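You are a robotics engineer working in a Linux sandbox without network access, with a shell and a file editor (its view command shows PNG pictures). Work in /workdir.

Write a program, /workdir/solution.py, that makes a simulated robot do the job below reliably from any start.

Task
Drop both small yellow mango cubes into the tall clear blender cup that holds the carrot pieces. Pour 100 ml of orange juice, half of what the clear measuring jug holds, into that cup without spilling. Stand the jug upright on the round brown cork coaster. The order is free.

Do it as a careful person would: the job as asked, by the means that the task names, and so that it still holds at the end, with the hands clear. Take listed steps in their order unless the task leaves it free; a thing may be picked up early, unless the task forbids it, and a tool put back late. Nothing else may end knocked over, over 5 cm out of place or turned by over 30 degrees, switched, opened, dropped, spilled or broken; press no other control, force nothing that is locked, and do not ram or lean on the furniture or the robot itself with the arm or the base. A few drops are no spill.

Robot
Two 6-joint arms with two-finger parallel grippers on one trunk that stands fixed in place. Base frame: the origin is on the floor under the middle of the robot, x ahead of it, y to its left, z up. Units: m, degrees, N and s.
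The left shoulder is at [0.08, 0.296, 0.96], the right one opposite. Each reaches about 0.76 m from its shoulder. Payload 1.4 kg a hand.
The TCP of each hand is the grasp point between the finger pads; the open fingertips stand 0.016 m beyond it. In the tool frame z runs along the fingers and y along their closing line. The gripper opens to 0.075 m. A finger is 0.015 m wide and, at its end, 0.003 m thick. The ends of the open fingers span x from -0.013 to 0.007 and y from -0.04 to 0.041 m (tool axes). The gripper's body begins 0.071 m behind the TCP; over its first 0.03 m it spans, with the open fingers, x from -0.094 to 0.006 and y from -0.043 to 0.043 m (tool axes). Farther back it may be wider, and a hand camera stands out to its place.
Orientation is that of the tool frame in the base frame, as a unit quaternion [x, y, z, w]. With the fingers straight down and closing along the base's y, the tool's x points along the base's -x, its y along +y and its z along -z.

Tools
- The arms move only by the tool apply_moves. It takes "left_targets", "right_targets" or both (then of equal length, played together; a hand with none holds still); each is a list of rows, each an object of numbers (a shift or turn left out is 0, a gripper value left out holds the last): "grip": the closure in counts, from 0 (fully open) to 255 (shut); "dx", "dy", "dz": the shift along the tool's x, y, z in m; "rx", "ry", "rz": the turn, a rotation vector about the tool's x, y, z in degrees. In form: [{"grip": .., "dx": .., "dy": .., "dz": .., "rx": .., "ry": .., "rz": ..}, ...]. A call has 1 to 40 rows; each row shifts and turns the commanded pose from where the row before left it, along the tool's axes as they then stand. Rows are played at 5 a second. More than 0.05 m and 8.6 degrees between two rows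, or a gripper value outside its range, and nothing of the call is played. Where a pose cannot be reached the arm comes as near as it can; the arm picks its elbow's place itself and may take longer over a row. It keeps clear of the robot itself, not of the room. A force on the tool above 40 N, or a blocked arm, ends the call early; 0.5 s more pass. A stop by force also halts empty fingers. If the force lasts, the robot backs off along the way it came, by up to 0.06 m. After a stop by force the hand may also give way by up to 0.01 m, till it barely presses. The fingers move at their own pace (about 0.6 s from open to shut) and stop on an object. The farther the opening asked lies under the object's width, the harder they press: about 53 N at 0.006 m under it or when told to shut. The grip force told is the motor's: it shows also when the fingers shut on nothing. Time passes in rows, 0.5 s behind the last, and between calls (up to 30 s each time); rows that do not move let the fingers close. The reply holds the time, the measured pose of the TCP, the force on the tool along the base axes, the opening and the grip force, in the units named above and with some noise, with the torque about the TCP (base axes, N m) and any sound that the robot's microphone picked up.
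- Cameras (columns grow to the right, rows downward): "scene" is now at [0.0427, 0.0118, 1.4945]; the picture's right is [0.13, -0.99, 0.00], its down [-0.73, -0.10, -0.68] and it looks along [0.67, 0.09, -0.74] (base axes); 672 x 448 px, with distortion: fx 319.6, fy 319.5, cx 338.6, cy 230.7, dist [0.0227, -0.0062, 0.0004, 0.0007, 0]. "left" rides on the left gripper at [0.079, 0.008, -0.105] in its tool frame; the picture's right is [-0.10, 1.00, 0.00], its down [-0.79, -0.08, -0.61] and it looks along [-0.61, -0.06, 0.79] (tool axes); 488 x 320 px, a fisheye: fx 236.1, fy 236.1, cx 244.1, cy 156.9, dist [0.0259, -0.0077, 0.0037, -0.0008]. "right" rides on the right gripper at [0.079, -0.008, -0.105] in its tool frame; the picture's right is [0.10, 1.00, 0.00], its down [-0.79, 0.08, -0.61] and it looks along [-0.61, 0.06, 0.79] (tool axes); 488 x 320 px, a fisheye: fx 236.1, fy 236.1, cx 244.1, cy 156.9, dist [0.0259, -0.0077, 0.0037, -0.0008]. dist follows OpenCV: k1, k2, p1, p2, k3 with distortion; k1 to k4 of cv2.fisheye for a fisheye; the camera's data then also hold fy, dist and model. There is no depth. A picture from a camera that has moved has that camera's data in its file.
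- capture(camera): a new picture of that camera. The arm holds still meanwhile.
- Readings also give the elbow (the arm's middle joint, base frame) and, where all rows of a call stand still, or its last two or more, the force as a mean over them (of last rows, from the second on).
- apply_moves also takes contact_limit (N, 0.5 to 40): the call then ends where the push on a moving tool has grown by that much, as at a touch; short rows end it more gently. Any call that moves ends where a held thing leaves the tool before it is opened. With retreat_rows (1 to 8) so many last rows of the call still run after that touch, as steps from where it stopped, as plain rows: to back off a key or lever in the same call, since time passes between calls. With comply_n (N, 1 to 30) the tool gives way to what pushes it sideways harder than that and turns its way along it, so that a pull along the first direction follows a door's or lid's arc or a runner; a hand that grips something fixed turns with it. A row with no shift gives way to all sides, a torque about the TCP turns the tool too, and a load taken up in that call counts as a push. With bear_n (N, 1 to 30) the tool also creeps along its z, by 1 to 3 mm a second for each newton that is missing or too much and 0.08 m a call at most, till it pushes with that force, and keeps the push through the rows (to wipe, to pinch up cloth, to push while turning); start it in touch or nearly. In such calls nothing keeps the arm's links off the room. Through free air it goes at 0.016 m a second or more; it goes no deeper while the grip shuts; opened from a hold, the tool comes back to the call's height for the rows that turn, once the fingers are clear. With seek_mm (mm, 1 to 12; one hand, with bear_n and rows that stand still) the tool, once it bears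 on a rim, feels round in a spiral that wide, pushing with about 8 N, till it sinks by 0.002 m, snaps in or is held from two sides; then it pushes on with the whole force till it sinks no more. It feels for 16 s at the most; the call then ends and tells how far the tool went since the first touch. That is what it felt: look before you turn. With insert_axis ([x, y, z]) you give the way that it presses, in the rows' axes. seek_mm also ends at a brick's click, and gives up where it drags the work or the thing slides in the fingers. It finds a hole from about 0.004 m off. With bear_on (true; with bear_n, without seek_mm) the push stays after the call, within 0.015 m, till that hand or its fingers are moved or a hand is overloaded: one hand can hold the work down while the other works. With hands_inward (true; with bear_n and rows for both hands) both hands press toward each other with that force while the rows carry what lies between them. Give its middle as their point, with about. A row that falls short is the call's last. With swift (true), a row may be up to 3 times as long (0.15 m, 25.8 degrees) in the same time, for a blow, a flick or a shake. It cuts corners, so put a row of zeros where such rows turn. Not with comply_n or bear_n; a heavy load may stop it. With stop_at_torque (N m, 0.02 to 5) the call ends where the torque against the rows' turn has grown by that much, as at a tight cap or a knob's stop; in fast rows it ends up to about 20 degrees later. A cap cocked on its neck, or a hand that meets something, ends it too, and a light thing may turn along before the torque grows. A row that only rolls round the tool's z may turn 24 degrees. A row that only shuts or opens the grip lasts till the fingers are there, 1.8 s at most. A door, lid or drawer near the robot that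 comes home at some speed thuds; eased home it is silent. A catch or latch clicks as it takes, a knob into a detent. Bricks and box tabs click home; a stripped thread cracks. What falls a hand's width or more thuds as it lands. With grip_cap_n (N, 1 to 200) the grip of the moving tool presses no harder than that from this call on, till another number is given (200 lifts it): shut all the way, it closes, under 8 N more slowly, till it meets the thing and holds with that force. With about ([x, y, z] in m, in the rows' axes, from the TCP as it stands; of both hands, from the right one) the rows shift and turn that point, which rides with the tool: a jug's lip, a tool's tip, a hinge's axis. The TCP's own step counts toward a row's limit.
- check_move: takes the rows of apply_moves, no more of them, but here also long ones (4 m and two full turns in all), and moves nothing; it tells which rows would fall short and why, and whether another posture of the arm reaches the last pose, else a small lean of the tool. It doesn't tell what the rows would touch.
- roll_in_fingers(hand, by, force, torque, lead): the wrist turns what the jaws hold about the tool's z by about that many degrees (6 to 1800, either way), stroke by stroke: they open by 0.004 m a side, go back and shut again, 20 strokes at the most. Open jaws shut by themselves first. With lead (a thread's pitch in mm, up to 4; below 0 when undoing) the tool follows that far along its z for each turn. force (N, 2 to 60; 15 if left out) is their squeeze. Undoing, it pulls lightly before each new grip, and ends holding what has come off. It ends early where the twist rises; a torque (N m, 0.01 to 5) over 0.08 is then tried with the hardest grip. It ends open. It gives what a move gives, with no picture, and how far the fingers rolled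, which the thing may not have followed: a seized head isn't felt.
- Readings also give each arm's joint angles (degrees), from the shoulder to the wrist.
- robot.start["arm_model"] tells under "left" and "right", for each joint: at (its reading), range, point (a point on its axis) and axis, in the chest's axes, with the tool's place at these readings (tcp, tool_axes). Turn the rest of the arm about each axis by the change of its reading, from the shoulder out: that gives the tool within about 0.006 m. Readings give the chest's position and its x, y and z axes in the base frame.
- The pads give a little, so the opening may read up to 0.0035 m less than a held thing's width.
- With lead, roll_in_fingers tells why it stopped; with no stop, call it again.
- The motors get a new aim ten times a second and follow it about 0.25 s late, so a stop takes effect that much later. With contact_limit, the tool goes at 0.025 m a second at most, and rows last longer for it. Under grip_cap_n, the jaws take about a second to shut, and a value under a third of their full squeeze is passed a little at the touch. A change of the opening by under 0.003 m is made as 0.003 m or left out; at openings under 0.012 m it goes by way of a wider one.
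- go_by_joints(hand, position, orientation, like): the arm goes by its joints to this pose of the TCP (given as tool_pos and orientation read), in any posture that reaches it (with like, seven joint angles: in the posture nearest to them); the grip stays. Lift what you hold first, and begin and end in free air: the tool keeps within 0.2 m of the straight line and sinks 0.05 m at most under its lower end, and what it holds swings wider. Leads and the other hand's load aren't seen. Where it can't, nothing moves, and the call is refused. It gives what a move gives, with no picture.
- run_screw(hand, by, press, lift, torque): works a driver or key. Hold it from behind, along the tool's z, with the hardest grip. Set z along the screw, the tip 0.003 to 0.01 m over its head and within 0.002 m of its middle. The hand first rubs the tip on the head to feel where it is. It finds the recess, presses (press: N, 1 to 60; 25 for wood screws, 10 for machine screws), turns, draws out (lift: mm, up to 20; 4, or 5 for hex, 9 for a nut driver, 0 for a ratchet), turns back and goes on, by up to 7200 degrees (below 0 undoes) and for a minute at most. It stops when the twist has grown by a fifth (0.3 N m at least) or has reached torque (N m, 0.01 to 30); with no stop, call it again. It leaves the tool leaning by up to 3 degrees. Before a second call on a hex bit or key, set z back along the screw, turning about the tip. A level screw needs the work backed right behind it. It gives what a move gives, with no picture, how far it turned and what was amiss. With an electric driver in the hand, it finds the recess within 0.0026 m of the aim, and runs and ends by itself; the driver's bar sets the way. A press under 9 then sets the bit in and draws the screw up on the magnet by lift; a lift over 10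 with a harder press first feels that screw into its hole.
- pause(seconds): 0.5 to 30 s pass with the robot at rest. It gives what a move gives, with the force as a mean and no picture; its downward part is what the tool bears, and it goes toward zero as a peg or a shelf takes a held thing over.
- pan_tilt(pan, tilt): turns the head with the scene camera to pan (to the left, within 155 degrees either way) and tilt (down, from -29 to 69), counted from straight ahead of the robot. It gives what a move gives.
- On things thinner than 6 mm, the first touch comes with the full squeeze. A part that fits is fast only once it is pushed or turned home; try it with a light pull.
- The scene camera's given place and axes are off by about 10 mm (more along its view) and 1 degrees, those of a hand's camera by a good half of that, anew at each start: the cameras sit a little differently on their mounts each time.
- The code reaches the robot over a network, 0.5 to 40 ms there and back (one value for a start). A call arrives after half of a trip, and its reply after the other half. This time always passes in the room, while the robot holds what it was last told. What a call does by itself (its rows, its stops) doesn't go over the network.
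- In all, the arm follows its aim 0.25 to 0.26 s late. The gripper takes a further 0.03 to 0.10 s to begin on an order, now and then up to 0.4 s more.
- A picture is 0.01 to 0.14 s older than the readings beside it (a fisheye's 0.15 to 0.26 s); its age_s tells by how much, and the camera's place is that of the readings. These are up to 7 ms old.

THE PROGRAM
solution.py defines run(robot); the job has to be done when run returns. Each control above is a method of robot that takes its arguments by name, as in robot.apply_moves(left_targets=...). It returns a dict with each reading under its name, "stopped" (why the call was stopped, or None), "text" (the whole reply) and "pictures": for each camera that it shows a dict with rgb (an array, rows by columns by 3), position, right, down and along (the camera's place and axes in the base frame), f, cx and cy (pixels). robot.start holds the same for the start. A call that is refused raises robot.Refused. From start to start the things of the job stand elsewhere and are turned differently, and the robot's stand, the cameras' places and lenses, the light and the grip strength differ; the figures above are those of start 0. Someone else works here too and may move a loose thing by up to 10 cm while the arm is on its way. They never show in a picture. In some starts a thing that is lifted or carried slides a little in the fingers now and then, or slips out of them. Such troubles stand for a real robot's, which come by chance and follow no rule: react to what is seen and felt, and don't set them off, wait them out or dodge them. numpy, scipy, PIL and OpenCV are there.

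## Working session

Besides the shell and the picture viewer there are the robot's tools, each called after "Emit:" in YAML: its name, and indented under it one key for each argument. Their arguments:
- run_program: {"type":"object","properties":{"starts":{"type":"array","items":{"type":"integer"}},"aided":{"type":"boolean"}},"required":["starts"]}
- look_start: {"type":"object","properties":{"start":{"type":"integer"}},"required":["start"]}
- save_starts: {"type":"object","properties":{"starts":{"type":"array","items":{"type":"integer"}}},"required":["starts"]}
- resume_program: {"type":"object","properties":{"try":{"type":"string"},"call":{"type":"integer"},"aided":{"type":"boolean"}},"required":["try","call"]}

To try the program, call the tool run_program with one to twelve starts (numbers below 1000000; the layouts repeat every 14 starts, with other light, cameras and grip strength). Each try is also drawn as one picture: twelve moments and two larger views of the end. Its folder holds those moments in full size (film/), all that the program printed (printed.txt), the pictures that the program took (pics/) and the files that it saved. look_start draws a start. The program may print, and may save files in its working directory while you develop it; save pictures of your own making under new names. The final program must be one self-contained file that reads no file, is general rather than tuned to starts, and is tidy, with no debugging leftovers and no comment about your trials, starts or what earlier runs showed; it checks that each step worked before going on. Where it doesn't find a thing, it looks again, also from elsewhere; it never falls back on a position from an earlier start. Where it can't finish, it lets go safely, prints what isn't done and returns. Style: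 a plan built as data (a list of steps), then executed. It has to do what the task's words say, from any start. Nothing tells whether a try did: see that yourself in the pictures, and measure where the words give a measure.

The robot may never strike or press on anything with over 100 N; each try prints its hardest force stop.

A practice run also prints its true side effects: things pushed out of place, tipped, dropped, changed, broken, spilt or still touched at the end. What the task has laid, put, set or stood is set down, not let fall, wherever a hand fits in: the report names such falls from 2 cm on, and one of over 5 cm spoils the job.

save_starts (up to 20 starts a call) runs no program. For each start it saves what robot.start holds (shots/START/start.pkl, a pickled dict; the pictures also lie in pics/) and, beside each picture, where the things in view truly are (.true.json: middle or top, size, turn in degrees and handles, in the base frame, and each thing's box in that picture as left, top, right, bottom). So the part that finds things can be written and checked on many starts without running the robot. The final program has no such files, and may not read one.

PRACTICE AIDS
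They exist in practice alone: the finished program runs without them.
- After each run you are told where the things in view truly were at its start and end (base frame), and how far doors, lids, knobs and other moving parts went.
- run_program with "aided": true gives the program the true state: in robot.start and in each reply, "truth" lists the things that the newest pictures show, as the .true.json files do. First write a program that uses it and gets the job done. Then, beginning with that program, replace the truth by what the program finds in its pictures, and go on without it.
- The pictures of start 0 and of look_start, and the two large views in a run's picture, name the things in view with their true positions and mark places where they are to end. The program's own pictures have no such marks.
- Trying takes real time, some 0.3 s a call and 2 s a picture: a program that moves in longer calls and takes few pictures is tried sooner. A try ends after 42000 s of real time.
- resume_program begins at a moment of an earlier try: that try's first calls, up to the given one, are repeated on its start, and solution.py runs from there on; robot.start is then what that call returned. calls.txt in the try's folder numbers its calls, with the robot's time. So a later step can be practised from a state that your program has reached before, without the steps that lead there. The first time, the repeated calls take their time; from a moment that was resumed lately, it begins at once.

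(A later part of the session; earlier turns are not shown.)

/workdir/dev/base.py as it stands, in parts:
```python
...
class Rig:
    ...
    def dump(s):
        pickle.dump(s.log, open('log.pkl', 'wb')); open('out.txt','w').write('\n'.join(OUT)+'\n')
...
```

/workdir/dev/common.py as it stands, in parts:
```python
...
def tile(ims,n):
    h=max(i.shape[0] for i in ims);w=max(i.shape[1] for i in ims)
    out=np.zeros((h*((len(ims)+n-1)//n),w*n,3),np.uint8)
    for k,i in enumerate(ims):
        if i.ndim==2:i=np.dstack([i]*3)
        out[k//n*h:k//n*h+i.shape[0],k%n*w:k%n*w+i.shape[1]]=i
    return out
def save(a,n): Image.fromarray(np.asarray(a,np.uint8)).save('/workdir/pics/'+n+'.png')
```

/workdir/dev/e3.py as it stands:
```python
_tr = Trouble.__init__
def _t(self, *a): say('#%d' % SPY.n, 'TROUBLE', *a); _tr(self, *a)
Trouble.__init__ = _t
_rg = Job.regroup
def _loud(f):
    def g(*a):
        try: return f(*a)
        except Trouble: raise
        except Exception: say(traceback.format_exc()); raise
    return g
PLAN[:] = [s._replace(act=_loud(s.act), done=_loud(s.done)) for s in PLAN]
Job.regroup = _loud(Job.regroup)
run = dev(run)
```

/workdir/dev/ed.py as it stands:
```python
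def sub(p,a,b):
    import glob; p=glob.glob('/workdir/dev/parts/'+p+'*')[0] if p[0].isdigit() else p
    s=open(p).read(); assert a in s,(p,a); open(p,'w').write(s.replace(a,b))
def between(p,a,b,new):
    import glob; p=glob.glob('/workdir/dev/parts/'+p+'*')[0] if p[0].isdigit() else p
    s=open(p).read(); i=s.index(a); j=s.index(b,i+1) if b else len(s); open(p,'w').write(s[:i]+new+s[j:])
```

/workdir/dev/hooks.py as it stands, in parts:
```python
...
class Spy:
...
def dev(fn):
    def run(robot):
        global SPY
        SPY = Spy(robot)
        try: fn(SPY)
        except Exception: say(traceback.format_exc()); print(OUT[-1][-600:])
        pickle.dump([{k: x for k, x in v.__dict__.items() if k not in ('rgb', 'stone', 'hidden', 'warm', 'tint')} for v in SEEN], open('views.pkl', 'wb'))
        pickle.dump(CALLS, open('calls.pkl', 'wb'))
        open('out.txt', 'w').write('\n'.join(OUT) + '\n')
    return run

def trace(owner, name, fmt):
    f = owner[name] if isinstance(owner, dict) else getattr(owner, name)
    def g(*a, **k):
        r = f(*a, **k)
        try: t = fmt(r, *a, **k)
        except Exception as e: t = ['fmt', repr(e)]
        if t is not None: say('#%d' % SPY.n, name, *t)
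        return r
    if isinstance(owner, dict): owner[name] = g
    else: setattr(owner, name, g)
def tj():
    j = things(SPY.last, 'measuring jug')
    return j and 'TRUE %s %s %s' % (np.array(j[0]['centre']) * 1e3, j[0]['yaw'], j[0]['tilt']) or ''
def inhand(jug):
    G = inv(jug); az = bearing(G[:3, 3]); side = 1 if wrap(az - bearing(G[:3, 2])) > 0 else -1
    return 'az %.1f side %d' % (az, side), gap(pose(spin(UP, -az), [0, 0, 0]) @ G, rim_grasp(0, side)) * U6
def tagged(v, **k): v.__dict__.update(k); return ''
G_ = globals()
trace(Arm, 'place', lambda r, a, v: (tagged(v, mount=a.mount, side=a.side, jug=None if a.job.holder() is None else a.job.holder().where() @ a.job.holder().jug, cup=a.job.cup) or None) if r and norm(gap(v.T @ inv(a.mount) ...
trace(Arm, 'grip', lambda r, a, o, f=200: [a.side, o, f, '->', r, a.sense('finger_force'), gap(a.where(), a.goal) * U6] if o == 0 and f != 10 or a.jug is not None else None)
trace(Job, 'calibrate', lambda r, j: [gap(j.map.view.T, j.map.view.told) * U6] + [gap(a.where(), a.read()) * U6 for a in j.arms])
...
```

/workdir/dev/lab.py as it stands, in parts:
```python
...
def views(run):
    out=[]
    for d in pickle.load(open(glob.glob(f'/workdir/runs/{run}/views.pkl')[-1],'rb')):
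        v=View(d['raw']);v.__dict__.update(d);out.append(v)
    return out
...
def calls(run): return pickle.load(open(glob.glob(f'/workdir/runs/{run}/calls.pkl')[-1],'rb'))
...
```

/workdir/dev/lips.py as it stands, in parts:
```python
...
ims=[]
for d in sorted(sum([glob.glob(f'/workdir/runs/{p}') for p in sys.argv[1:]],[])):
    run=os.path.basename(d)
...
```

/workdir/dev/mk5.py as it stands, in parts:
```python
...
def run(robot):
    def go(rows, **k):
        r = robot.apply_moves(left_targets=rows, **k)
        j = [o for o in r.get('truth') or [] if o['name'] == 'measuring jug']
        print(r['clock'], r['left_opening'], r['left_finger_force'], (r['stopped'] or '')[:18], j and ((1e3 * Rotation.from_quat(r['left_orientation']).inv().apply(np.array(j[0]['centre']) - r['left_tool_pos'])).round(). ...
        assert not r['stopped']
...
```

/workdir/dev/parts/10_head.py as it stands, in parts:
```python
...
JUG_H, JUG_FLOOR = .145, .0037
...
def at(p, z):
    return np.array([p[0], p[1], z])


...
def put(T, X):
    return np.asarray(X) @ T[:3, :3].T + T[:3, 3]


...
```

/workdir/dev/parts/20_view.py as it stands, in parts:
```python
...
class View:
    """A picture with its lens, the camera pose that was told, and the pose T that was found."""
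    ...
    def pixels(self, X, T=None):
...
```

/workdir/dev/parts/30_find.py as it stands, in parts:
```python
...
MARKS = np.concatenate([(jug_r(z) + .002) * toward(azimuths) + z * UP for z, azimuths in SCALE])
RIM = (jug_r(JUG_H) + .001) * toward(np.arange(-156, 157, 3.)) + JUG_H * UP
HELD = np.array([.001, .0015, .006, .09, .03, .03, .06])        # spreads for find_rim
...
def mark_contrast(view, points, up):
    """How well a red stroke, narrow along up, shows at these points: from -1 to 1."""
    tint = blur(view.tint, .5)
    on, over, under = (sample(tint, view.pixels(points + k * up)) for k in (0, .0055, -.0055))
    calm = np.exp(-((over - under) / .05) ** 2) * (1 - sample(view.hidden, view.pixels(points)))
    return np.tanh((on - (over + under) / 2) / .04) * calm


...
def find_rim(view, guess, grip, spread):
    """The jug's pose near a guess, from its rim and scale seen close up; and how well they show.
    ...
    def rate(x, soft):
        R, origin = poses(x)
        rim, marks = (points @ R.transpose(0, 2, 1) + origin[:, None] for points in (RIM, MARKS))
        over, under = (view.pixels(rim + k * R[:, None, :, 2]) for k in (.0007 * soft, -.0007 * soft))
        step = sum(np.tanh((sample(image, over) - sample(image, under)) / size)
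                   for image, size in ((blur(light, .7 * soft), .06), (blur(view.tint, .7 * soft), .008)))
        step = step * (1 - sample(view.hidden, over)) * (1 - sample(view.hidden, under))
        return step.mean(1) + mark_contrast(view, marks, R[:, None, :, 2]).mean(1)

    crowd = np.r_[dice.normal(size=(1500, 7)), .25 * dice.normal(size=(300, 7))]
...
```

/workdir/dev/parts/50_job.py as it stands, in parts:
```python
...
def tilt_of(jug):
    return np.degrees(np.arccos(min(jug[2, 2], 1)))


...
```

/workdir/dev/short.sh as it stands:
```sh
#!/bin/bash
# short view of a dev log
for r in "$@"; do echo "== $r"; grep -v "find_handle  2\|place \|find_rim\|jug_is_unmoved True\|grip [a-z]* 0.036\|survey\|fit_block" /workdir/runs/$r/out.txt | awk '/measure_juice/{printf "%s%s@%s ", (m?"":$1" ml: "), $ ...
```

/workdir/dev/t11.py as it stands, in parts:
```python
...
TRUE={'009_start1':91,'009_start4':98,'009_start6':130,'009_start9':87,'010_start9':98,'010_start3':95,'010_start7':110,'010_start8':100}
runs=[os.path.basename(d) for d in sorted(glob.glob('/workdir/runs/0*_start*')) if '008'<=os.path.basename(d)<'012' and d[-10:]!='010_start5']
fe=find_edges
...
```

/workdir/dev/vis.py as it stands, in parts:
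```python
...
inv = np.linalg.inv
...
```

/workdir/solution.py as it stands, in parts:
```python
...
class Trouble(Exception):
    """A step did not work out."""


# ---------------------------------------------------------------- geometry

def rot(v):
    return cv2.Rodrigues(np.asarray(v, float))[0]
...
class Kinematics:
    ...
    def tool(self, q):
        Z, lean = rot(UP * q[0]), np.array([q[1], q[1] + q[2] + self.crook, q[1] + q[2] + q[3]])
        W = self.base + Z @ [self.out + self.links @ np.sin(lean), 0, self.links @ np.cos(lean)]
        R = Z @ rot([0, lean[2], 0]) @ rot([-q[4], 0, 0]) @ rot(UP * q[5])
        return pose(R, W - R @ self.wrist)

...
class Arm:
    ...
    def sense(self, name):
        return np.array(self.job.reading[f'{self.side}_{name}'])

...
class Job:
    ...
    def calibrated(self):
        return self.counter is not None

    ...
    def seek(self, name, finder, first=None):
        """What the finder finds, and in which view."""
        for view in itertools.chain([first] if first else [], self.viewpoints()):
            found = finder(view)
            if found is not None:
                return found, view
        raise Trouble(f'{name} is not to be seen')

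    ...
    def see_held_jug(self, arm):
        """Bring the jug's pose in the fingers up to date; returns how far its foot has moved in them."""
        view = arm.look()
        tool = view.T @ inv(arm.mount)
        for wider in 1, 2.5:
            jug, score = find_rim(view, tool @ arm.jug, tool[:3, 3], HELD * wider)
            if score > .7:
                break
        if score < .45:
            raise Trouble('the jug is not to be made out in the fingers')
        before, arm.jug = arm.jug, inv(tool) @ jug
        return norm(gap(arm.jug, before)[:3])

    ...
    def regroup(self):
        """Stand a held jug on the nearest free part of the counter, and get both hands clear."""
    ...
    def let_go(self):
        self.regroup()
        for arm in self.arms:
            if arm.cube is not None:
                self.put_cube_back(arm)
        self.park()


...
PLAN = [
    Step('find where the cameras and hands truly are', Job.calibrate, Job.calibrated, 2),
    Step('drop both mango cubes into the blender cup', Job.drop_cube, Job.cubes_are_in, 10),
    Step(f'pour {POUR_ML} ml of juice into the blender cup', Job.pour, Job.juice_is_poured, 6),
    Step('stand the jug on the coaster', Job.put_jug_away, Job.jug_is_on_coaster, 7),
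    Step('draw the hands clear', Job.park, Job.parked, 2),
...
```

View /workdir/runs/024_start23/film.png

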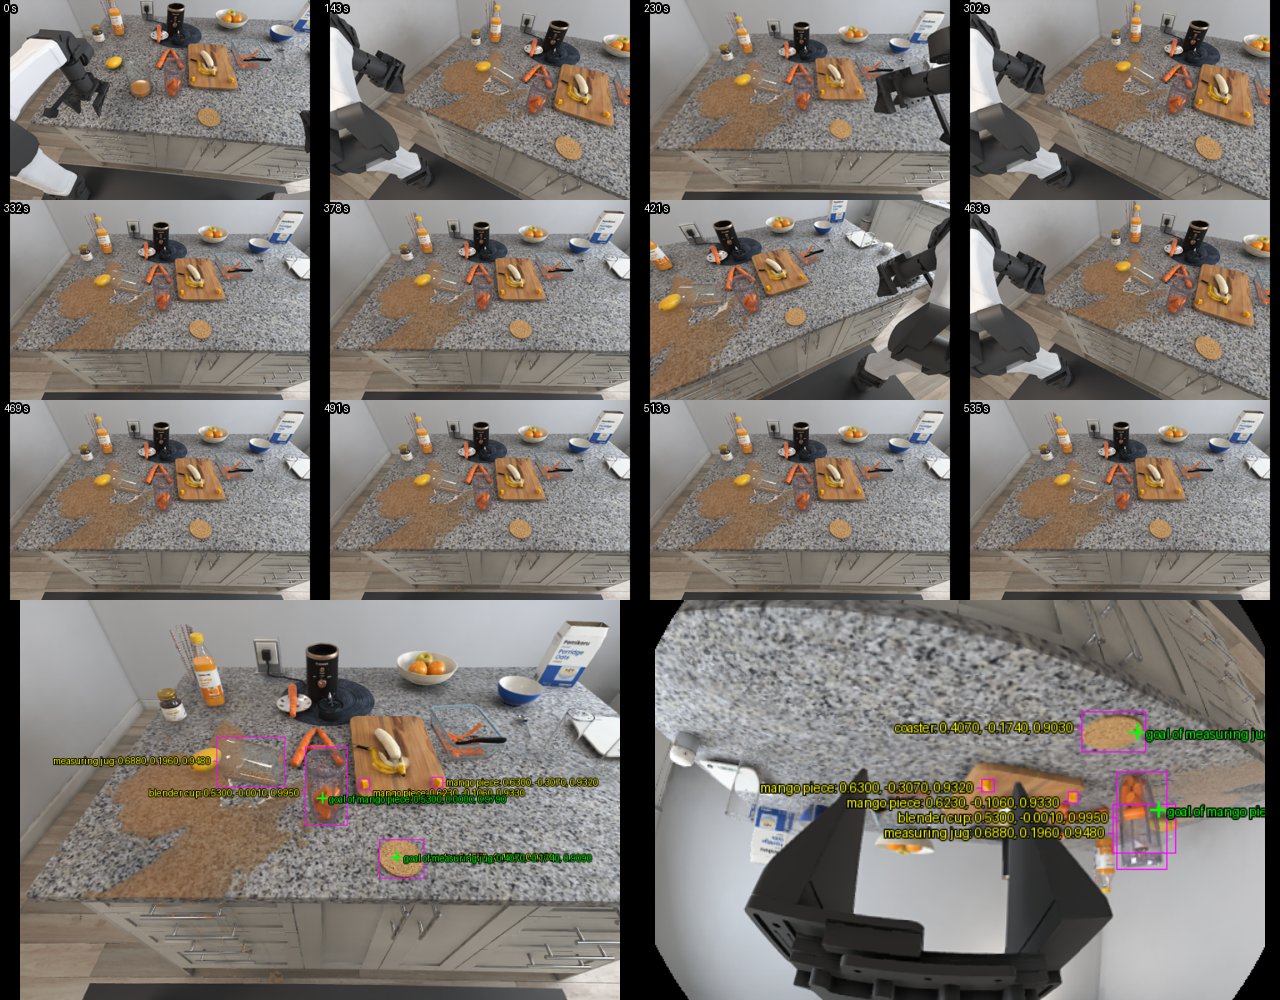

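```bash
cd /workdir/dev; cat > t20.py <<'E'
from lab import *
V=[v for v in views('024_start23') if v.tag=='held']
ims=[]
for v in V[1:4]:
    im=np.clip(v.rgb,0,255).astype(np.uint8);im=cv2.resize(im,None,fx=1.4,fy=1.4,interpolation=cv2.INTER_CUBIC);b=im.copy()
    for J,c in ((v.guess,(0,255,0)),(v.found,(255,0,255))):
        for p in v.pixels(put(J,np.r_[RIM,MARKS])): cv2.circle(b,tuple(int(x) for x in (p+.5)*1.4),1,c,-1)
    ims+=[im[::-1,::-1],b[::-1,::-1]]
save(tile(ims[:2]+[ims[2],ims[5]],2),'z')
E
python t20.py
```

```text
(no output)
```

View /workdir/pics/z.png

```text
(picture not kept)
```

```bash
cd /workdir/dev; python - <<'E'
from ed import *
sub('30',"""        return step.mean(1) + mark_contrast(view, marks, R[:, None, :, 2]).mean(1)
""","""        loose = np.maximum(((grip - origin) * R[:, :, 2]).sum(1) - JUG_H - .002, 0)    # the grip is on the wall
        return step.mean(1) + mark_contrast(view, marks, R[:, None, :, 2]).mean(1) - 100 * loose
""")
E
cat > t21.py <<'E'
from lab import *
import os
from multiprocessing import Pool
def work(run):
    out=[]
    for v in views(run):
        if v.tag!='held' or v.spread[3]<.01: continue
        tr=[o for o in v.truth or [] if o['name']=='measuring jug']
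        row=[run,v.call,tilt_of(v.guess)]
        for w in (1,2.5):
            J,s=find_rim(v,v.guess,v.grip,HELD*w)
            row+=[s,norm(J[:3,3]-v.guess[:3,3])*1e3,(put(J,[.0185,0,.0725])[2]-tr[0]['centre'][2])*1e3 if tr else np.nan,tilt_of(J)-tr[0]['tilt'] if tr else np.nan,(put(inv(J),v.grip)[2]-.133)*1e3]
        out.append(row)
    return out
runs=[os.path.basename(d) for d in sorted(glob.glob('/workdir/runs/0*')) if os.path.exists(d+'/views.pkl') and os.path.basename(d)>='009']
with Pool(4) as p: R=sum(p.map(work,runs),[])
pickle.dump(R,open('t21.pkl','wb'))
print(len(R))
for r in R:
    if r[3]<.8 or r[4]>10 or abs(r[5])>5 or abs(r[4]-r[9])>8: print(r[0],r[1],'t%.0f'%r[2],'| s %.2f move %.0f dz %.0f dtilt %.0f g %.0f | s %.2f move %.0f dz %.0f dtilt %.0f g %.0f'%tuple(r[3:]))
E
nproc; time python t21.py
```

```text
2
223
009_start4 71 t1 | s 1.05 move 13 dz 1 dtilt -0 g -2 | s 1.09 move 13 dz 1 dtilt -0 g -2
009_start4 112 t1 | s 1.30 move 11 dz 2 dtilt -0 g 1 | s 1.27 move 11 dz 2 dtilt 0 g 1
009_start6 104 t66 | s 1.22 move 2 dz 6 dtilt 1 g 0 | s 1.21 move 3 dz 7 dtilt 1 g -0
010_start9 39 t0 | s 0.68 move 4 dz 4 dtilt -0 g -4 | s 0.69 move 15 dz -3 dtilt 7 g 8
011_start13 134 t1 | s 1.01 move 13 dz 1 dtilt -0 g 1 | s 0.97 move 16 dz 2 dtilt -2 g 1
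011_start13 223 t1 | s 1.06 move 14 dz 2 dtilt 1 g -3 | s 1.08 move 15 dz 2 dtilt 2 g -3
011_start5 217 t1 | s 1.42 move 19 dz 3 dtilt 0 g 7 | s 1.43 move 19 dz 3 dtilt 0 g 7
014_start23 80 t0 | s 0.96 move 4 dz nan dtilt nan g 0 | s 0.75 move 42 dz nan dtilt nan g -1
024_start13 36 t2 | s 1.09 move 12 dz 2 dtilt -0 g 2 | s 1.07 move 12 dz 2 dtilt -0 g 2
024_start13 63 t2 | s 0.96 move 6 dz 2 dtilt 0 g 1 | s 1.13 move 22 dz -8 dtilt 7 g 8
024_start13 65 t0 | s 1.12 move 11 dz 2 dtilt 1 g 2 | s 1.10 move 14 dz 3 dtilt -1 g 3
024_start13 106 t4 | s 1.50 move 16 dz 1 dtilt 1 g 2 | s 1.53 move 17 dz 1 dtilt 1 g 2
024_start13 137 t65 | s 1.22 move 3 dz 5 dtilt 0 g 1 | s 1.25 move 3 dz 5 dtilt -0 g 2
024_start22 39 t2 | s 1.21 move 10 dz 1 dtilt 0 g 4 | s 1.21 move 11 dz 1 dtilt 1 g 4
024_start23 39 t0 | s 0.63 move 2 dz 2 dtilt 1 g -2 | s 0.65 move 30 dz 10 dtilt 11 g -5
024_start23 44 t0 | s 0.73 move 29 dz -5 dtilt -2 g 13 | s 0.67 move 36 dz 2 dtilt 3 g 14
024_start23 47 t0 | s 0.86 move 43 dz -4 dtilt 1 g 14 | s 0.92 move 50 dz -3 dtilt 1 g 14
024_start23 49 t0 | s 0.13 move 38 dz -14 dtilt -7 g 14 | s 0.67 move 65 dz 6 dtilt 0 g -4
real	2m24.876s
user	4m26.766s
sys	0m9.774s
```

```bash
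cd /workdir/dev; python - <<'E'
from ed import *
sub('50',"""        for wider in 1, 2.5:
            jug, score = find_rim(view, tool @ arm.jug, tool[:3, 3], HELD * wider)
            if score > .7:
                break
        if score < .45:
""","""        jug, score = find_rim(view, tool @ arm.jug, tool[:3, 3], HELD)
        if score < .7:
            swung, its_score = find_rim(view, tool @ arm.jug, tool[:3, 3], 2.5 * HELD)
            if its_score > max(score + .35, .8):
                jug, score = swung, its_score
        if score < .35 or arm.sense('opening') < .002:
""")
sub('10','''    """A step did not work out."""
''','''    """A step did not work out."""


class Missing(Trouble):
    """A thing shows from no viewpoint."""
''')
sub('50',"raise Trouble(f'{name} is not to be seen')","raise Missing(f'{name} is not to be seen')")
between('60','def run(robot):',None,'''def run(robot):
    job = Job(robot)
    mishaps = Trouble, robot.Refused, ValueError, IndexError, cv2.error

    def works(step):
        """Try a step till it is done, its tries are used up, or two whole searches have found nothing."""
        vain_searches = 0
        for _ in range(step.tries):
            try:
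                step.act(job)
            except mishaps as mishap:
                print(f'Trying to {step.words}: {mishap}.')
                vain_searches += isinstance(mishap, Missing)
                with suppress(*mishaps):
                    job.regroup()
            with suppress(*mishaps):
                if step.done(job):
                    return True
            if vain_searches > 1:
                break
        return False

    for step in PLAN:
        can_begin = job.calibrated() or step is PLAN[0]
        if not (can_begin and works(step)):
            print(f'Not done: {step.words}.')
            with suppress(*mishaps):
                job.let_go()
    print(f'Cubes dropped: {job.dropped}. Juice poured, as seen in the jug: {job.poured:.0f} ml.')
''')
E
cat parts/*.py hooks.py e3.py > ../solution.py; python -c "import runpy; runpy.run_path('/workdir/solution.py')"
```

```text
(no output)
```

Emit:
run_program:
  starts: [25,26,27,31,33,34,35,36]

```text
start 25: the program ran to its end; ended at 227 s after 139 calls; force stops 0; side effects: none; picture: runs/025_start25/film.png
truly, at the start (base frame, m): mango piece middle [0.594, -0.187, 0.933], turned 10.0 degrees; blender cup middle [0.53, -0.001, 0.995], turned -90.0 degrees; mango piece middle [0.657, -0.282, 0.932], turned -167.0 degrees; measuring jug middle [0.418, 0.196, 0.972], turned 142.0 degrees; coaster middle [0.499, -0.257, 0.903], turned 80.0 degrees; top island utensil unit drawer middle [0.552, 0.33, 0.78], slid to 0.0 (shut 0.0, open 0.475); carrot piece middle [0.521, 0.004, 0.938], turned -39.0 degrees; carrot piece middle [0.548, 0.01, 0.964], turned 22.0 degrees; carrot piece middle [0.523, -0.007, 0.961], turned -5.0 degrees; carrot piece middle [0.523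, -0.014, 0.985], turned 64.0 degrees; carrot piece middle [0.522, -0.001, 0.915], turned 5.0 degrees; carrot piece middle [0.544, 0.003, 0.914], turned 5.0 degrees; carrot piece middle [0.542, -0.016, 0.941], turned 12.0 degrees; mango middle [0.729, 0.352, 0.926], turned -21.0 degrees
truly, at the end (base frame, m): blender cup middle [0.53, -0.001, 0.995], turned -90.0 degrees; measuring jug middle [0.507, -0.241, 0.978], turned 77.0 degrees; coaster middle [0.499, -0.257, 0.903], turned 80.0 degrees
truly, parts that move: top island utensil unit drawer slides from 0 (shut) to 475 (open) mm: 0 at the start, 0 to 0 on the way, 0 at the end; peeler swivel turns from -30 (shut) to 30 (open) degrees: 18.7 at the start, 18.7 to 18.7 on the way, 18.7 at the end
Cubes dropped: 2. Juice poured, as seen in the jug: 98 ml.

start 26: the program ran to its end; ended at 380 s after 238 calls; force stops 0; side effects: none; picture: runs/025_start26/film.png
truly, at the start (base frame, m): mango piece middle [0.644, -0.175, 0.933], turned 59.0 degrees; blender cup middle [0.58, 0.049, 0.995], turned -90.0 degrees; mango piece middle [0.717, -0.244, 0.932], turned 142.0 degrees; measuring jug middle [0.618, 0.231, 0.972], turned 108.0 degrees; coaster middle [0.428, 0.021, 0.903], turned 15.0 degrees; top island utensil unit drawer middle [0.602, 0.38, 0.78], slid to 0.0 (shut 0.0, open 0.475); carrot piece middle [0.571, 0.054, 0.938], turned -39.0 degrees; carrot piece middle [0.572, 0.049, 0.915], turned 5.0 degrees; carrot piece middle [0.573, 0.043, 0.961], turned -5.0 degrees; carrot piece middle [0.594, 0.053, 0.914], turned 5.0 degrees; carrot piece middle [0.598, 0.06, 0.964], turned 22.0 degrees; right island crockery cupboard door middle [0.404, -0.319, 0.511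], turned to 0.0 degrees (shut 0.0, open 108.0); carrot piece middle [0.573, 0.036, 0.985], turned 64.0 degrees; carrot piece middle [0.592, 0.034, 0.941], turned 12.0 degrees; second island utensil unit drawer middle [0.602, 0.38, 0.636], slid to 0.0 (shut 0.0, open 0.475)
truly, at the end (base frame, m): blender cup middle [0.58, 0.049, 0.995], turned -90.0 degrees; measuring jug middle [0.431, 0.004, 0.978], turned -104.0 degrees; coaster middle [0.428, 0.021, 0.903], turned 15.0 degrees
truly, parts that move: top island utensil unit drawer slides from 0 (shut) to 475 (open) mm: 0 at the start, 0 to 0 on the way, 0 at the end; right island crockery cupboard door turns from 0 (shut) to 108 (open) degrees: 0 at the start, 0 to 0 on the way, 0 at the end; second island utensil unit drawer slides from 0 (shut) to 475 (open) mm: 0 at the start, 0 to 0 on the way, 0 at the end
Trying to pour 100 ml of juice into the blender cup: stopped in row 10 (left hand): the held thing left the tool; the commanded pose is now the measured one.
Trying to pour 100 ml of juice into the blender cup: stopped in row 12 (left hand): the held thing left the tool; the commanded pose is now the measured one.
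Cubes dropped: 2. Juice poured, as seen in the jug: 111 ml.

start 27: the program ran to its end; ended at 294 s after 183 calls; force stops 0; side effects: none; picture: runs/025_start27/film.png
truly, at the start (base frame, m): mango piece middle [0.673, -0.261, 0.933], turned -83.0 degrees; blender cup middle [0.58, -0.001, 0.995], turned -90.0 degrees; mango piece middle [0.734, -0.292, 0.932], turned 176.0 degrees; measuring jug middle [0.562, 0.225, 0.972], turned 79.0 degrees; coaster middle [0.521, -0.199, 0.903], turned -78.0 degrees; top island utensil unit drawer middle [0.602, 0.33, 0.78], slid to 0.0 (shut 0.0, open 0.475); second island utensil unit drawer middle [0.602, 0.33, 0.636], slid to 0.0 (shut 0.0, open 0.475); right island crockery cupboard door middle [0.404, -0.369, 0.511], turned to 0.0 degrees (shut 0.0, open 108.0); carrot piece middle [0.571, 0.004, 0.938], turned -39.0 degrees; carrot piece middle [0.572, -0.001, 0.915], turned 5.0 degrees; carrot piece middle [0.573, -0.007, 0.961], turned -5.0 degrees; carrot piece middle [0.573, -0.014, 0.985], turned 64.0 degrees; carrot piece middle [0.592, -0.016, 0.941], turned 12.0 degrees; carrot piece middle [0.594, 0.003, 0.914], turned 5.0 degrees; carrot piece middle [0.598, 0.01, 0.964], turned 22.0 degrees
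truly, at the end (base frame, m): blender cup middle [0.58, -0.001, 0.995], turned -90.0 degrees; measuring jug middle [0.53, -0.179, 0.978], turned 78.0 degrees; coaster middle [0.521, -0.199, 0.903], turned -78.0 degrees
truly, parts that move: top island utensil unit drawer slides from 0 (shut) to 475 (open) mm: 0 at the start, 0 to 0 on the way, 0 at the end; second island utensil unit drawer slides from 0 (shut) to 475 (open) mm: 0 at the start, 0 to 0 on the way, 0 at the end; right island crockery cupboard door turns from 0 (shut) to 108 (open) degrees: 0 at the start, 0 to 0 on the way, 0 at the end
Cubes dropped: 2. Juice poured, as seen in the jug: 99 ml.

start 31: the program ran to its end; ended at 284 s after 171 calls; force stops 0; side effects: none; picture: runs/025_start31/film.png
truly, at the start (base frame, m): mango piece middle [0.603, -0.217, 0.933], turned 136.0 degrees; blender cup middle [0.53, -0.051, 0.995], turned -90.0 degrees; mango piece middle [0.614, -0.34, 0.932], turned 119.0 degrees; measuring jug middle [0.428, 0.115, 0.972], turned -114.0 degrees; coaster middle [0.5, -0.231, 0.903], turned 102.0 degrees; top island utensil unit drawer middle [0.552, 0.28, 0.78], slid to 0.0 (shut 0.0, open 0.475); carrot piece middle [0.521, -0.046, 0.938], turned -39.0 degrees; carrot piece middle [0.548, -0.04, 0.964], turned 22.0 degrees; carrot piece middle [0.523, -0.057, 0.961], turned -5.0 degrees; carrot piece middle [0.523, -0.064, 0.985], turned 64.0 degrees; carrot piece middle [0.522, -0.051, 0.915], turned 5.0 degrees; mango middle [0.729, 0.302, 0.926], turned -21.0 degrees; carrot piece middle [0.544, -0.047, 0.914], turned 5.0 degrees; carrot piece middle [0.542, -0.066, 0.941], turned 12.0 degrees
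truly, at the end (base frame, m): blender cup middle [0.53, -0.051, 0.995], turned -90.0 degrees; measuring jug middle [0.509, -0.213, 0.978], turned 76.0 degrees; coaster middle [0.5, -0.231, 0.903], turned 101.0 degrees
truly, parts that move: top island utensil unit drawer slides from 0 (shut) to 475 (open) mm: 0 at the start, 0 to 0 on the way, 0 at the end
Cubes dropped: 2. Juice poured, as seen in the jug: 99 ml.

start 33: the program ran to its end; ended at 361 s after 218 calls; force stops 0; side effects: none; picture: runs/025_start33/film.png
truly, at the start (base frame, m): mango piece middle [0.641, -0.088, 0.933], turned 91.0 degrees; blender cup middle [0.58, 0.049, 0.995], turned -90.0 degrees; mango piece middle [0.643, -0.229, 0.932], turned 65.0 degrees; measuring jug middle [0.522, 0.27, 0.972], turned 25.0 degrees; coaster middle [0.476, -0.132, 0.903], turned 34.0 degrees; top island utensil unit drawer middle [0.602, 0.38, 0.78], slid to 0.0 (shut 0.0, open 0.475); right island crockery cupboard door middle [0.404, -0.319, 0.511], turned to 0.0 degrees (shut 0.0, open 108.0); second island utensil unit drawer middle [0.602, 0.38, 0.636], slid to 0.0 (shut 0.0, open 0.475); carrot piece middle [0.571, 0.054, 0.938], turned -39.0 degrees; carrot piece middle [0.572, 0.049, 0.915], turned 5.0 degrees; carrot piece middle [0.594, 0.053, 0.914], turned 5.0 degrees; carrot piece middle [0.573, 0.043, 0.961], turned -5.0 degrees; carrot piece middle [0.573, 0.036, 0.985], turned 64.0 degrees; carrot piece middle [0.598, 0.06, 0.964], turned 22.0 degrees; carrot piece middle [0.592, 0.034, 0.941], turned 12.0 degrees
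truly, at the end (base frame, m): blender cup middle [0.58, 0.049, 0.995], turned -90.0 degrees; measuring jug middle [0.473, -0.149, 0.978], turned -104.0 degrees; coaster middle [0.476, -0.132, 0.903], turned 34.0 degrees
truly, parts that move: top island utensil unit drawer slides from 0 (shut) to 475 (open) mm: 0 at the start, 0 to 0 on the way, 0 at the end; right island crockery cupboard door turns from 0 (shut) to 108 (open) degrees: 0 at the start, 0 to 0 on the way, 0 at the end; second island utensil unit drawer slides from 0 (shut) to 475 (open) mm: 0 at the start, 0 to 0 on the way, 0 at the end
Trying to drop both mango cubes into the blender cup: stopped in row 9 (right hand): the held thing left the tool; the commanded pose is now the measured one.
Trying to drop both mango cubes into the blender cup: the mango cube is not where it seemed to be.
Cubes dropped: 2. Juice poured, as seen in the jug: 114 ml.

start 34: the program ran to its end; ended at 288 s after 172 calls; force stops 0; side effects: none; picture: runs/025_start34/film.png
truly, at the start (base frame, m): mango piece middle [0.612, -0.049, 0.933], turned 147.0 degrees; blender cup middle [0.53, 0.099, 0.995], turned -90.0 degrees; mango piece middle [0.684, -0.195, 0.932], turned 35.0 degrees; measuring jug middle [0.542, 0.299, 0.972], turned 62.0 degrees; coaster middle [0.416, 0.085, 0.903], turned -9.0 degrees; carrot piece middle [0.521, 0.104, 0.938], turned -39.0 degrees; carrot piece middle [0.523, 0.086, 0.985], turned 64.0 degrees; carrot piece middle [0.523, 0.093, 0.961], turned -5.0 degrees; carrot piece middle [0.548, 0.11, 0.964], turned 22.0 degrees; carrot piece middle [0.522, 0.099, 0.915], turned 5.0 degrees; carrot piece middle [0.544, 0.103, 0.914], turned 5.0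 degrees; carrot piece middle [0.542, 0.084, 0.941], turned 12.0 degrees; top island utensil unit drawer middle [0.552, 0.43, 0.78], slid to 0.0 (shut 0.0, open 0.475)
truly, at the end (base frame, m): blender cup middle [0.53, 0.099, 0.995], turned -90.0 degrees; measuring jug middle [0.424, 0.068, 0.978], turned -84.0 degrees; coaster middle [0.416, 0.085, 0.903], turned -9.0 degrees
truly, parts that move: top island utensil unit drawer slides from 0 (shut) to 475 (open) mm: 0 at the start, 0 to 0 on the way, 0 at the end; second island utensil unit drawer slides from 0 (shut) to 475 (open) mm: 0 at the start, 0 to 0 on the way, 0 at the end
Cubes dropped: 2. Juice poured, as seen in the jug: 95 ml.

start 35: the program ran to its end; ended at 238 s after 138 calls; force stops 0; side effects: none; picture: runs/025_start35/film.png
truly, at the start (base frame, m): mango piece middle [0.623, 0.08, 0.933], turned 131.0 degrees; blender cup middle [0.53, 0.199, 0.995], turned -90.0 degrees; mango piece middle [0.665, -0.081, 0.932], turned 164.0 degrees; measuring jug middle [0.574, 0.391, 0.972], turned -7.0 degrees; coaster middle [0.406, 0.144, 0.903], turned 118.0 degrees; carrot piece middle [0.523, 0.186, 0.985], turned 64.0 degrees; carrot piece middle [0.523, 0.193, 0.961], turned -5.0 degrees; carrot piece middle [0.521, 0.204, 0.938], turned -39.0 degrees; carrot piece middle [0.522, 0.199, 0.915], turned 5.0 degrees; carrot piece middle [0.548, 0.21, 0.964], turned 22.0 degrees; carrot piece middle [0.542, 0.184, 0.941], turned 12.0 degrees; carrot piece middle [0.544, 0.203, 0.914], turned 5.0 degrees; top island storage unit drawer middle [0.552, -0.57, 0.78], slid to 0.0 (shut 0.0, open 0.475); top island utensil unit drawer middle [0.552, 0.53,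 0.78], slid to 0.0 (shut 0.0, open 0.475)
truly, at the end (base frame, m): blender cup middle [0.53, 0.199, 0.995], turned -90.0 degrees; measuring jug middle [0.411, 0.128, 0.978], turned -74.0 degrees; coaster middle [0.406, 0.144, 0.903], turned 118.0 degrees; carrot piece middle [0.523, 0.186, 0.985], turned 64.0 degrees; carrot piece middle [0.523, 0.193, 0.961], turned -4.0 degrees; carrot piece middle [0.548, 0.21, 0.964], turned 22.0 degrees
truly, parts that move: top island storage unit drawer slides from 0 (shut) to 475 (open) mm: 0 at the start, 0 to 0 on the way, 0 at the end; top island utensil unit drawer slides from 0 (shut) to 475 (open) mm: 0 at the start, 0 to 0 on the way, 0 at the end
Cubes dropped: 2. Juice poured, as seen in the jug: 99 ml.

start 36: the program ran to its end; ended at 285 s after 175 calls; force stops 0; side effects: none; picture: runs/025_start36/film.png
truly, at the start (base frame, m): mango piece middle [0.651, -0.158, 0.933], turned -71.0 degrees; blender cup middle [0.58, -0.051, 0.995], turned -90.0 degrees; mango piece middle [0.67, -0.295, 0.932], turned -171.0 degrees; measuring jug middle [0.591, 0.287, 0.972], turned 108.0 degrees; coaster middle [0.441, -0.302, 0.903], turned -55.0 degrees; top island utensil unit drawer middle [0.602, 0.28, 0.78], slid to 0.0 (shut 0.0, open 0.475); carrot piece middle [0.572, -0.051, 0.915], turned 5.0 degrees; carrot piece middle [0.573, -0.057, 0.961], turned -5.0 degrees; carrot piece middle [0.573, -0.064, 0.985], turned 64.0 degrees; carrot piece middle [0.571, -0.046, 0.938], turned -39.0 degrees; carrot piece middle [0.592, -0.066, 0.941], turned 12.0 degrees; carrot piece middle [0.594, -0.047, 0.914], turned 5.0 degrees; second island utensil unit drawer middle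 [0.602, 0.28, 0.636], slid to 0.0 (shut 0.0, open 0.475); carrot piece middle [0.598, -0.04, 0.964], turned 22.0 degrees; right island crockery cupboard door middle [0.404, -0.419, 0.511], turned to 0.0 degrees (shut 0.0, open 108.0); left island crockery cupboard door middle [0.404, -0.121, 0.511], turned to 0.0 degrees (shut 0.0, open 108.0)
truly, at the end (base frame, m): blender cup middle [0.58, -0.051, 0.995], turned -90.0 degrees; measuring jug middle [0.447, -0.287, 0.978], turned 60.0 degrees; coaster middle [0.441, -0.302, 0.903], turned -55.0 degrees
truly, parts that move: top island utensil unit drawer slides from 0 (shut) to 475 (open) mm: 0 at the start, 0 to 0 on the way, 0 at the end; second island utensil unit drawer slides from 0 (shut) to 475 (open) mm: 0 at the start, 0 to 0 on the way, 0 at the end; right island crockery cupboard door turns from 0 (shut) to 108 (open) degrees: 0 at the start, 0 to 0 on the way, 0 at the end; left island crockery cupboard door turns from 0 (shut) to 108 (open) degrees: 0 at the start, 0 to 0 on the way, 0 at the end
Cubes dropped: 2. Juice poured, as seen in the jug: 106 ml.
```

```bash
cd /workdir; for r in 25 26 27 31 33 34 35 36; do echo "$r stand: $(grep 'find_handle  [3-9]' runs/025_start$r/out.txt | sed 's/.*\] \([0-9.]*\) ml.*/\1/' | tr '\n' ' ') $(dev/short.sh 025_start$r | grep 'ml:' | cut -d: -f2 | tr '\n' ' ') | grips $(grep -E ' grip [a-z]+ 0 ' runs/025_start$r/out.txt | awk '{printf "%s ", $8}')"; done; cd dev; python lips.py '025_*'; cat > ends.py <<'E'
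from lab import *
import os
ims=[]
for d in sorted(sum([glob.glob(f'/workdir/runs/{p}') for p in sys.argv[1:]],[])):
    run=os.path.basename(d);raw=pickle.load(open(d+'/views.pkl','rb'))
    W=[v for v in raw if v['tag']=='wedge']
    for w in (W[1],W[-1]):
        v=View(w['raw']);v.T=w['T'];c=v.pixels((at(w['cup'],1.0)+put(w['jug'],[0,0,.07]))/2)
        im=cv2.getRectSubPix(np.asarray(w['raw']['rgb'],np.uint8),(240,210),(float(c[0]),float(c[1])))[::-1,::-1]
        im=cv2.resize(im,None,fx=1.4,fy=1.4,interpolation=cv2.INTER_CUBIC);cv2.putText(im,'%s %.0f'%(run,w['ml']),(3,12),0,.45,(0,255,0));ims.append(im)
save(tile(ims,4),'z')
E
python ends.py '025_*'
```

```text
25 stand: 222.9   203.6@53.2 206.2@56.0 162.8@68.4 136.8@70.2 120.5@71.4 108.6@72.2 101.4@72.8 94.0@73.4 102.3@63.7 101.5@66.7   | grips 43.1 
26 stand: 224.0 224.0 217.9 219.6   208.9@53.1 212.8@55.8 193.7@67.5 153.1@69.3 143.5@71.0 118.7@72.5 109.3@73.0 98.7@73.8 86.4@65.1 89.3@66.6   | grips 39.4 32.3 54.4 36.8 
27 stand: 209.1 210.8   201.0@54.3 197.9@56.7 151.5@69.2 128.8@70.6 110.9@71.9 100.2@73.0 92.4@73.5 90.7@64.7 95.5@66.7   | grips 29.9 43.3 
31 stand: 225.6 219.6   216.6@52.0 210.4@56.1 164.7@68.0 149.5@69.4 127.7@71.3 122.2@72.1 100.7@73.5 100.1@63.3 101.6@66.6   | grips 40.6 39.2 
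33 stand: 219.6 223.4   227.6@51.3 226.2@55.8 202.6@66.4 189.7@68.2 178.2@69.9 144.3@71.5 129.1@72.4 117.9@72.9 122.2@73.9 104.0@74.0 100.1@63.1 98.7@65.9   | grips 38.4 37.2 
34 stand: 215.7 217.4   213.7@53.6 208.7@56.8 177.6@67.9 158.8@70.0 141.2@71.4 109.8@73.1 90.1@73.4 91.4@63.6 105.8@67.5   | grips 39.3 38.5 
35 stand: 211.3   202.5@54.4 207.5@57.5 154.8@68.8 128.8@69.8 111.9@70.6 102.0@71.3 95.2@71.5 91.0@63.4 100.0@66.9   | grips 40.1 
36 stand: 213.0 210.8   203.8@54.9 205.4@56.9 188.1@68.0 149.3@70.1 136.3@71.6 113.8@73.2 104.1@73.7 95.2@74.4 89.0@64.0 92.4@67.0   | grips 34.0 35.6 
025_start25 way  -60 steps 6 of 10 pour [-22.1  -0.8  12.5] min z 10 stain 12.4 area 0.69
025_start26 way   66 steps 6 of 10 pour [-21.9   0.1   9.7] min z 8 stain 4.3 area 0.34
025_start27 way  -48 steps 5 of 9 pour [-22.5  -0.3   8.6] min z 8 stain 0.1 area 0.64
025_start31 way  -79 steps 5 of 9 pour [-22.4  -1.   14. ] min z 11 stain 10.1 area 0.59
025_start33 way   66 steps 8 of 12 pour [-22.1   0.4   8.7] min z 7 stain 14.6 area 0.61
025_start34 way   96 steps 5 of 9 pour [-21.7   0.4  11.1] min z 10 stain 0.0 area 0.33
025_start35 way  126 steps 5 of 9 pour [-21.5  -0.   11.1] min z 9 stain 5.2 area 0.32
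025_start36 way  -61 steps 6 of 10 pour [-22.   -0.3   8.9] min z 6 stain 41.6 area 0.72
```

View /workdir/pics/z.png

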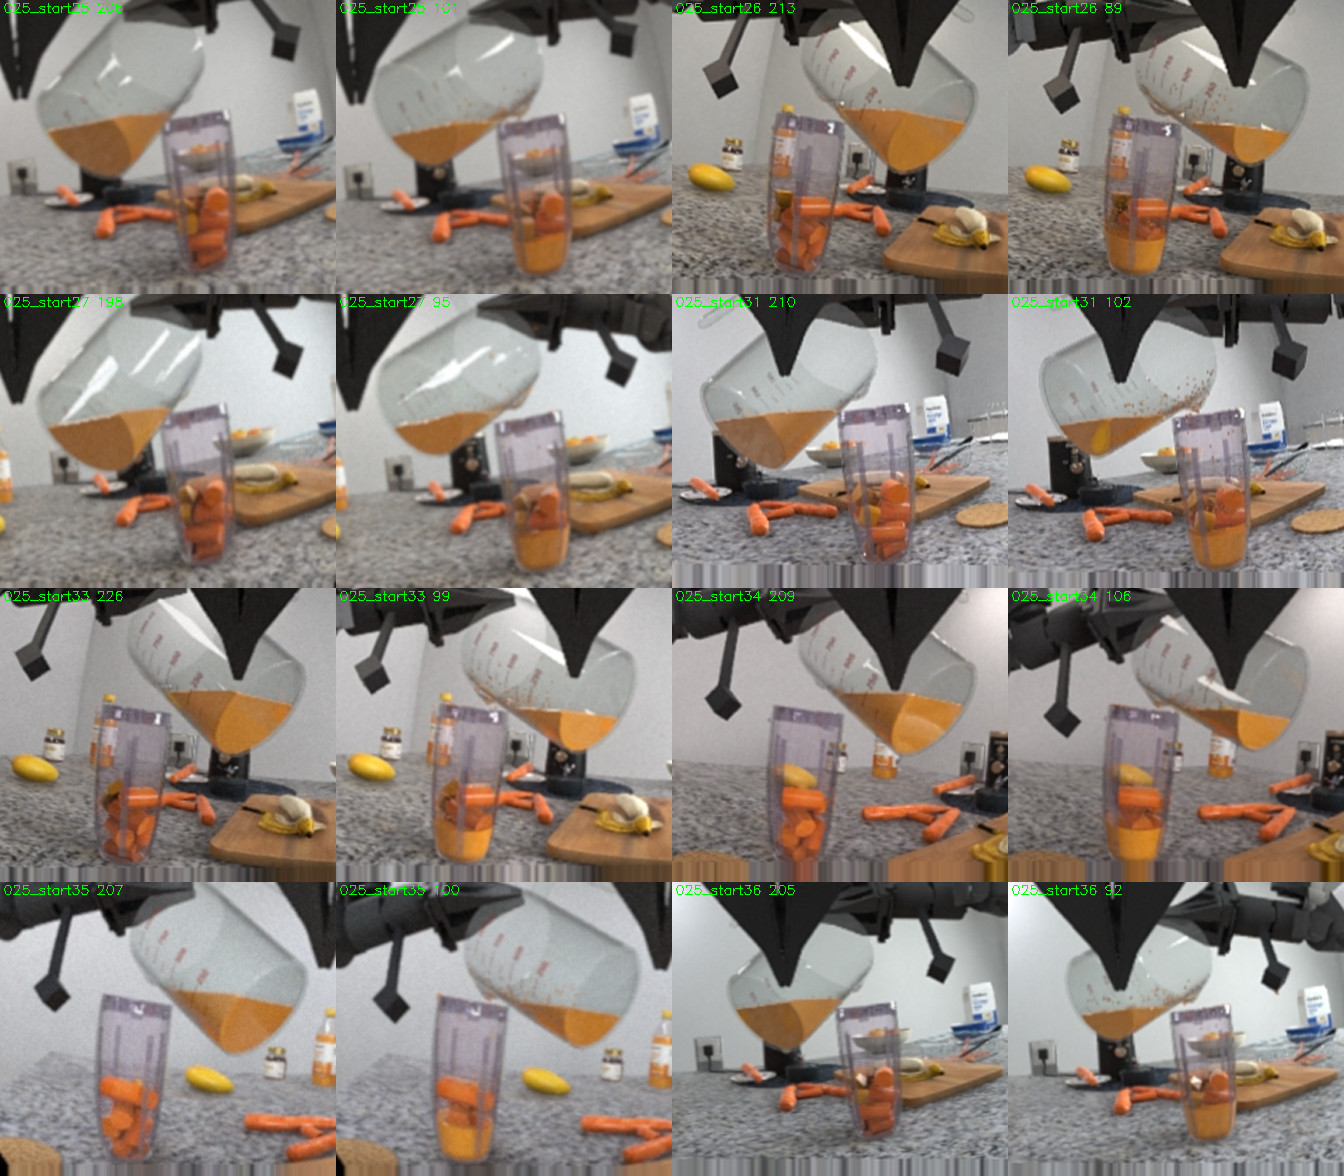

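```bash
cd /workdir/dev; cat t12.py; ls -t *.py | head -30 | tr '\n' ' '; grep -l -i "cup.*level\|level.*cup" *.py; python - <<'E'
from lab import *
C=calls('024_start22')
for c in C[::-1]:
    o=[o for o in c.get('truth') or [] if o['name'] in('blender cup','measuring jug')]
    if len(o)==2: print(o);break
E
```

```text
import sys; sys.argv=[0,"[(.005,.004,80,R,0),(.005,.008,80,R,0),(.005,.015,80,R,0),(.005,.03,80,R,0),(.003,.008,160,R,0)]"]
from t11 import *
if __name__=='__main__':
    with Pool(4) as p: res=p.map(job,runs)
    for k,var in enumerate(VAR):
        F=np.array([np.mean(r[0][k][0][:2]) for r in res])
        E=np.array([np.mean([m for m,t in zip(r[0][k][1],r[2]) if t<r[2][0]-3][:2]) for r in res])
        B=np.array([r[0][k][1][0] for r in res])
        i=[n for n,run in enumerate(runs) if run in TRUE];T=np.array([TRUE[runs[n]] for n in i])
        e=(200*(1-E/F))[i]-T;b=(200*(1-B/F))[i]-T
        print(var,'poise err',e,'%.1f±%.1f'%(e.mean(),e.std()),'brim',b,'%.1f±%.1f'%(b.mean(),b.std()),'\n   B-E',B-E,'%.1f±%.1f'%((B-E).mean(),(B-E).std()),'\n   poured',200*(1-E/F))
ends.py t21.py t20.py mk5.py lips.py resume.py one.py onlycubes.py t13.py t12.py t11.py p5.py t10.py p4.py t9.py t8.py t7.py beside.py t6.py hooks.py p3.py t5.py t4.py t1.py p2.py t3.py p1.py t2.py gf.py slide.py [{'name': 'blender cup', 'centre': [0.58, -0.051, 0.995], 'size': [0.091, 0.088, 0.19], 'yaw': -90.0, 'tilt': 0, 'foot_top_z': [0.9, 1.09]}, {'name': 'measuring jug', 'centre': [0.448, -0.287, 0.978], 'size': [0.173, 0.12, 0.145], 'yaw': 66.0, 'tilt': 0, 'foot_top_z': [0.906, 1.051], 'handles': [[0.48, -0.214, 0.986]]}]
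```

```bash
cd /workdir/dev; cat t11.py | cut -c1-260
```

```text
from lab import *
import os
from multiprocessing import Pool
cv2.setNumThreads(1)
TRUE={'009_start1':91,'009_start4':98,'009_start6':130,'009_start9':87,'010_start9':98,'010_start3':95,'010_start7':110,'010_start8':100}
runs=[os.path.basename(d) for d in sorted(glob.glob('/workdir/runs/0*_start*')) if '008'<=os.path.basename(d)<'012' and d[-10:]!='010_start5']
fe=find_edges
def measure(view,jug,ml,sp,rs,n,reaches,chan):
    middle = put(jug, .05 * UP)
    def moved(x):
        R = rot(x[4:]); return pose(R @ jug[:3, :3], middle + x[1:4] + R @ (jug[:3, 3] - middle))
    def shape(x):
        J=moved(x); return put(J, juice_points(x[0], J[2, :3]))
    r,g,b=np.moveaxis(blur(view.rgb,.6),2,0)
    im=[(r-b)/150,np.minimum(r-b,70)/150][chan]
    globals()['find_edges']=lambda *a: fe(*a,n=n)
    x, seen = fit_outline([(view, im)], shape, [juice_level(ml, jug[2, :3])] + [0] * 6, np.repeat([.02, sp, rs], [1, 3, 3]), reaches)
    return juice_ml(x[0], moved(x)[2, :3])
R=(14,7,3,2.5)
VAR=eval(sys.argv[1])
def job(run):
    vs=[v for v in views(run) if v.tag=='wedge']
    t=np.array([tilt_of(v.jug) for v in vs]);top=t.argmax()
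    full=[v for v in vs[:3] if tilt_of(v.jug)<63.7 and v.call<=vs[2].call]; end=vs[top:][:8]
    return [([measure(v,v.jug,205,*p) for v in full],[measure(v,v.jug,vs[-1].ml+8,*p) for v in end]) for p in VAR],[tilt_of(v.jug) for v in full],[tilt_of(v.jug) for v in end]
if __name__=='__main__':
    with Pool(4) as p: res=p.map(job,runs)
    for k,var in enumerate(VAR):
        sd=[np.sqrt(np.mean([np.var(r[0][k][i],ddof=1) for r in res if len(r[0][k][i])>1])) for i in (0,1)]
        F=np.array([np.mean(r[0][k][0]) for r in res]);E=np.array([np.mean(r[0][k][1]) for r in res])
        err=[200*(1-e/f)-TRUE[run] for run,f,e in zip(runs,F,E) if run in TRUE]; err2=[f-e-TRUE[run] for run,f,e in zip(runs,F,E) if run in TRUE]; err3=[200-e-TRUE[run] for run,f,e in zip(runs,F,E) if run in TRUE]
        print(var,'sd %.1f %.1f'%tuple(sd),'full %.0f±%.1f'%(F.mean(),F.std()),'ratio',np.array(err),'%.1f'%np.std(err),'diff %.1f'%np.std(err2),'abs %.1f'%np.std(err3))
    if len(sys.argv)>2:
        for run,r in zip(runs,res): print(run,TRUE.get(run),*['%.0f@%.0f'%x for x in zip(r[0][0][0],r[1])],'|',*['%.0f@%.0f'%x for x in zip(r[0][0][1],r[2])])
```

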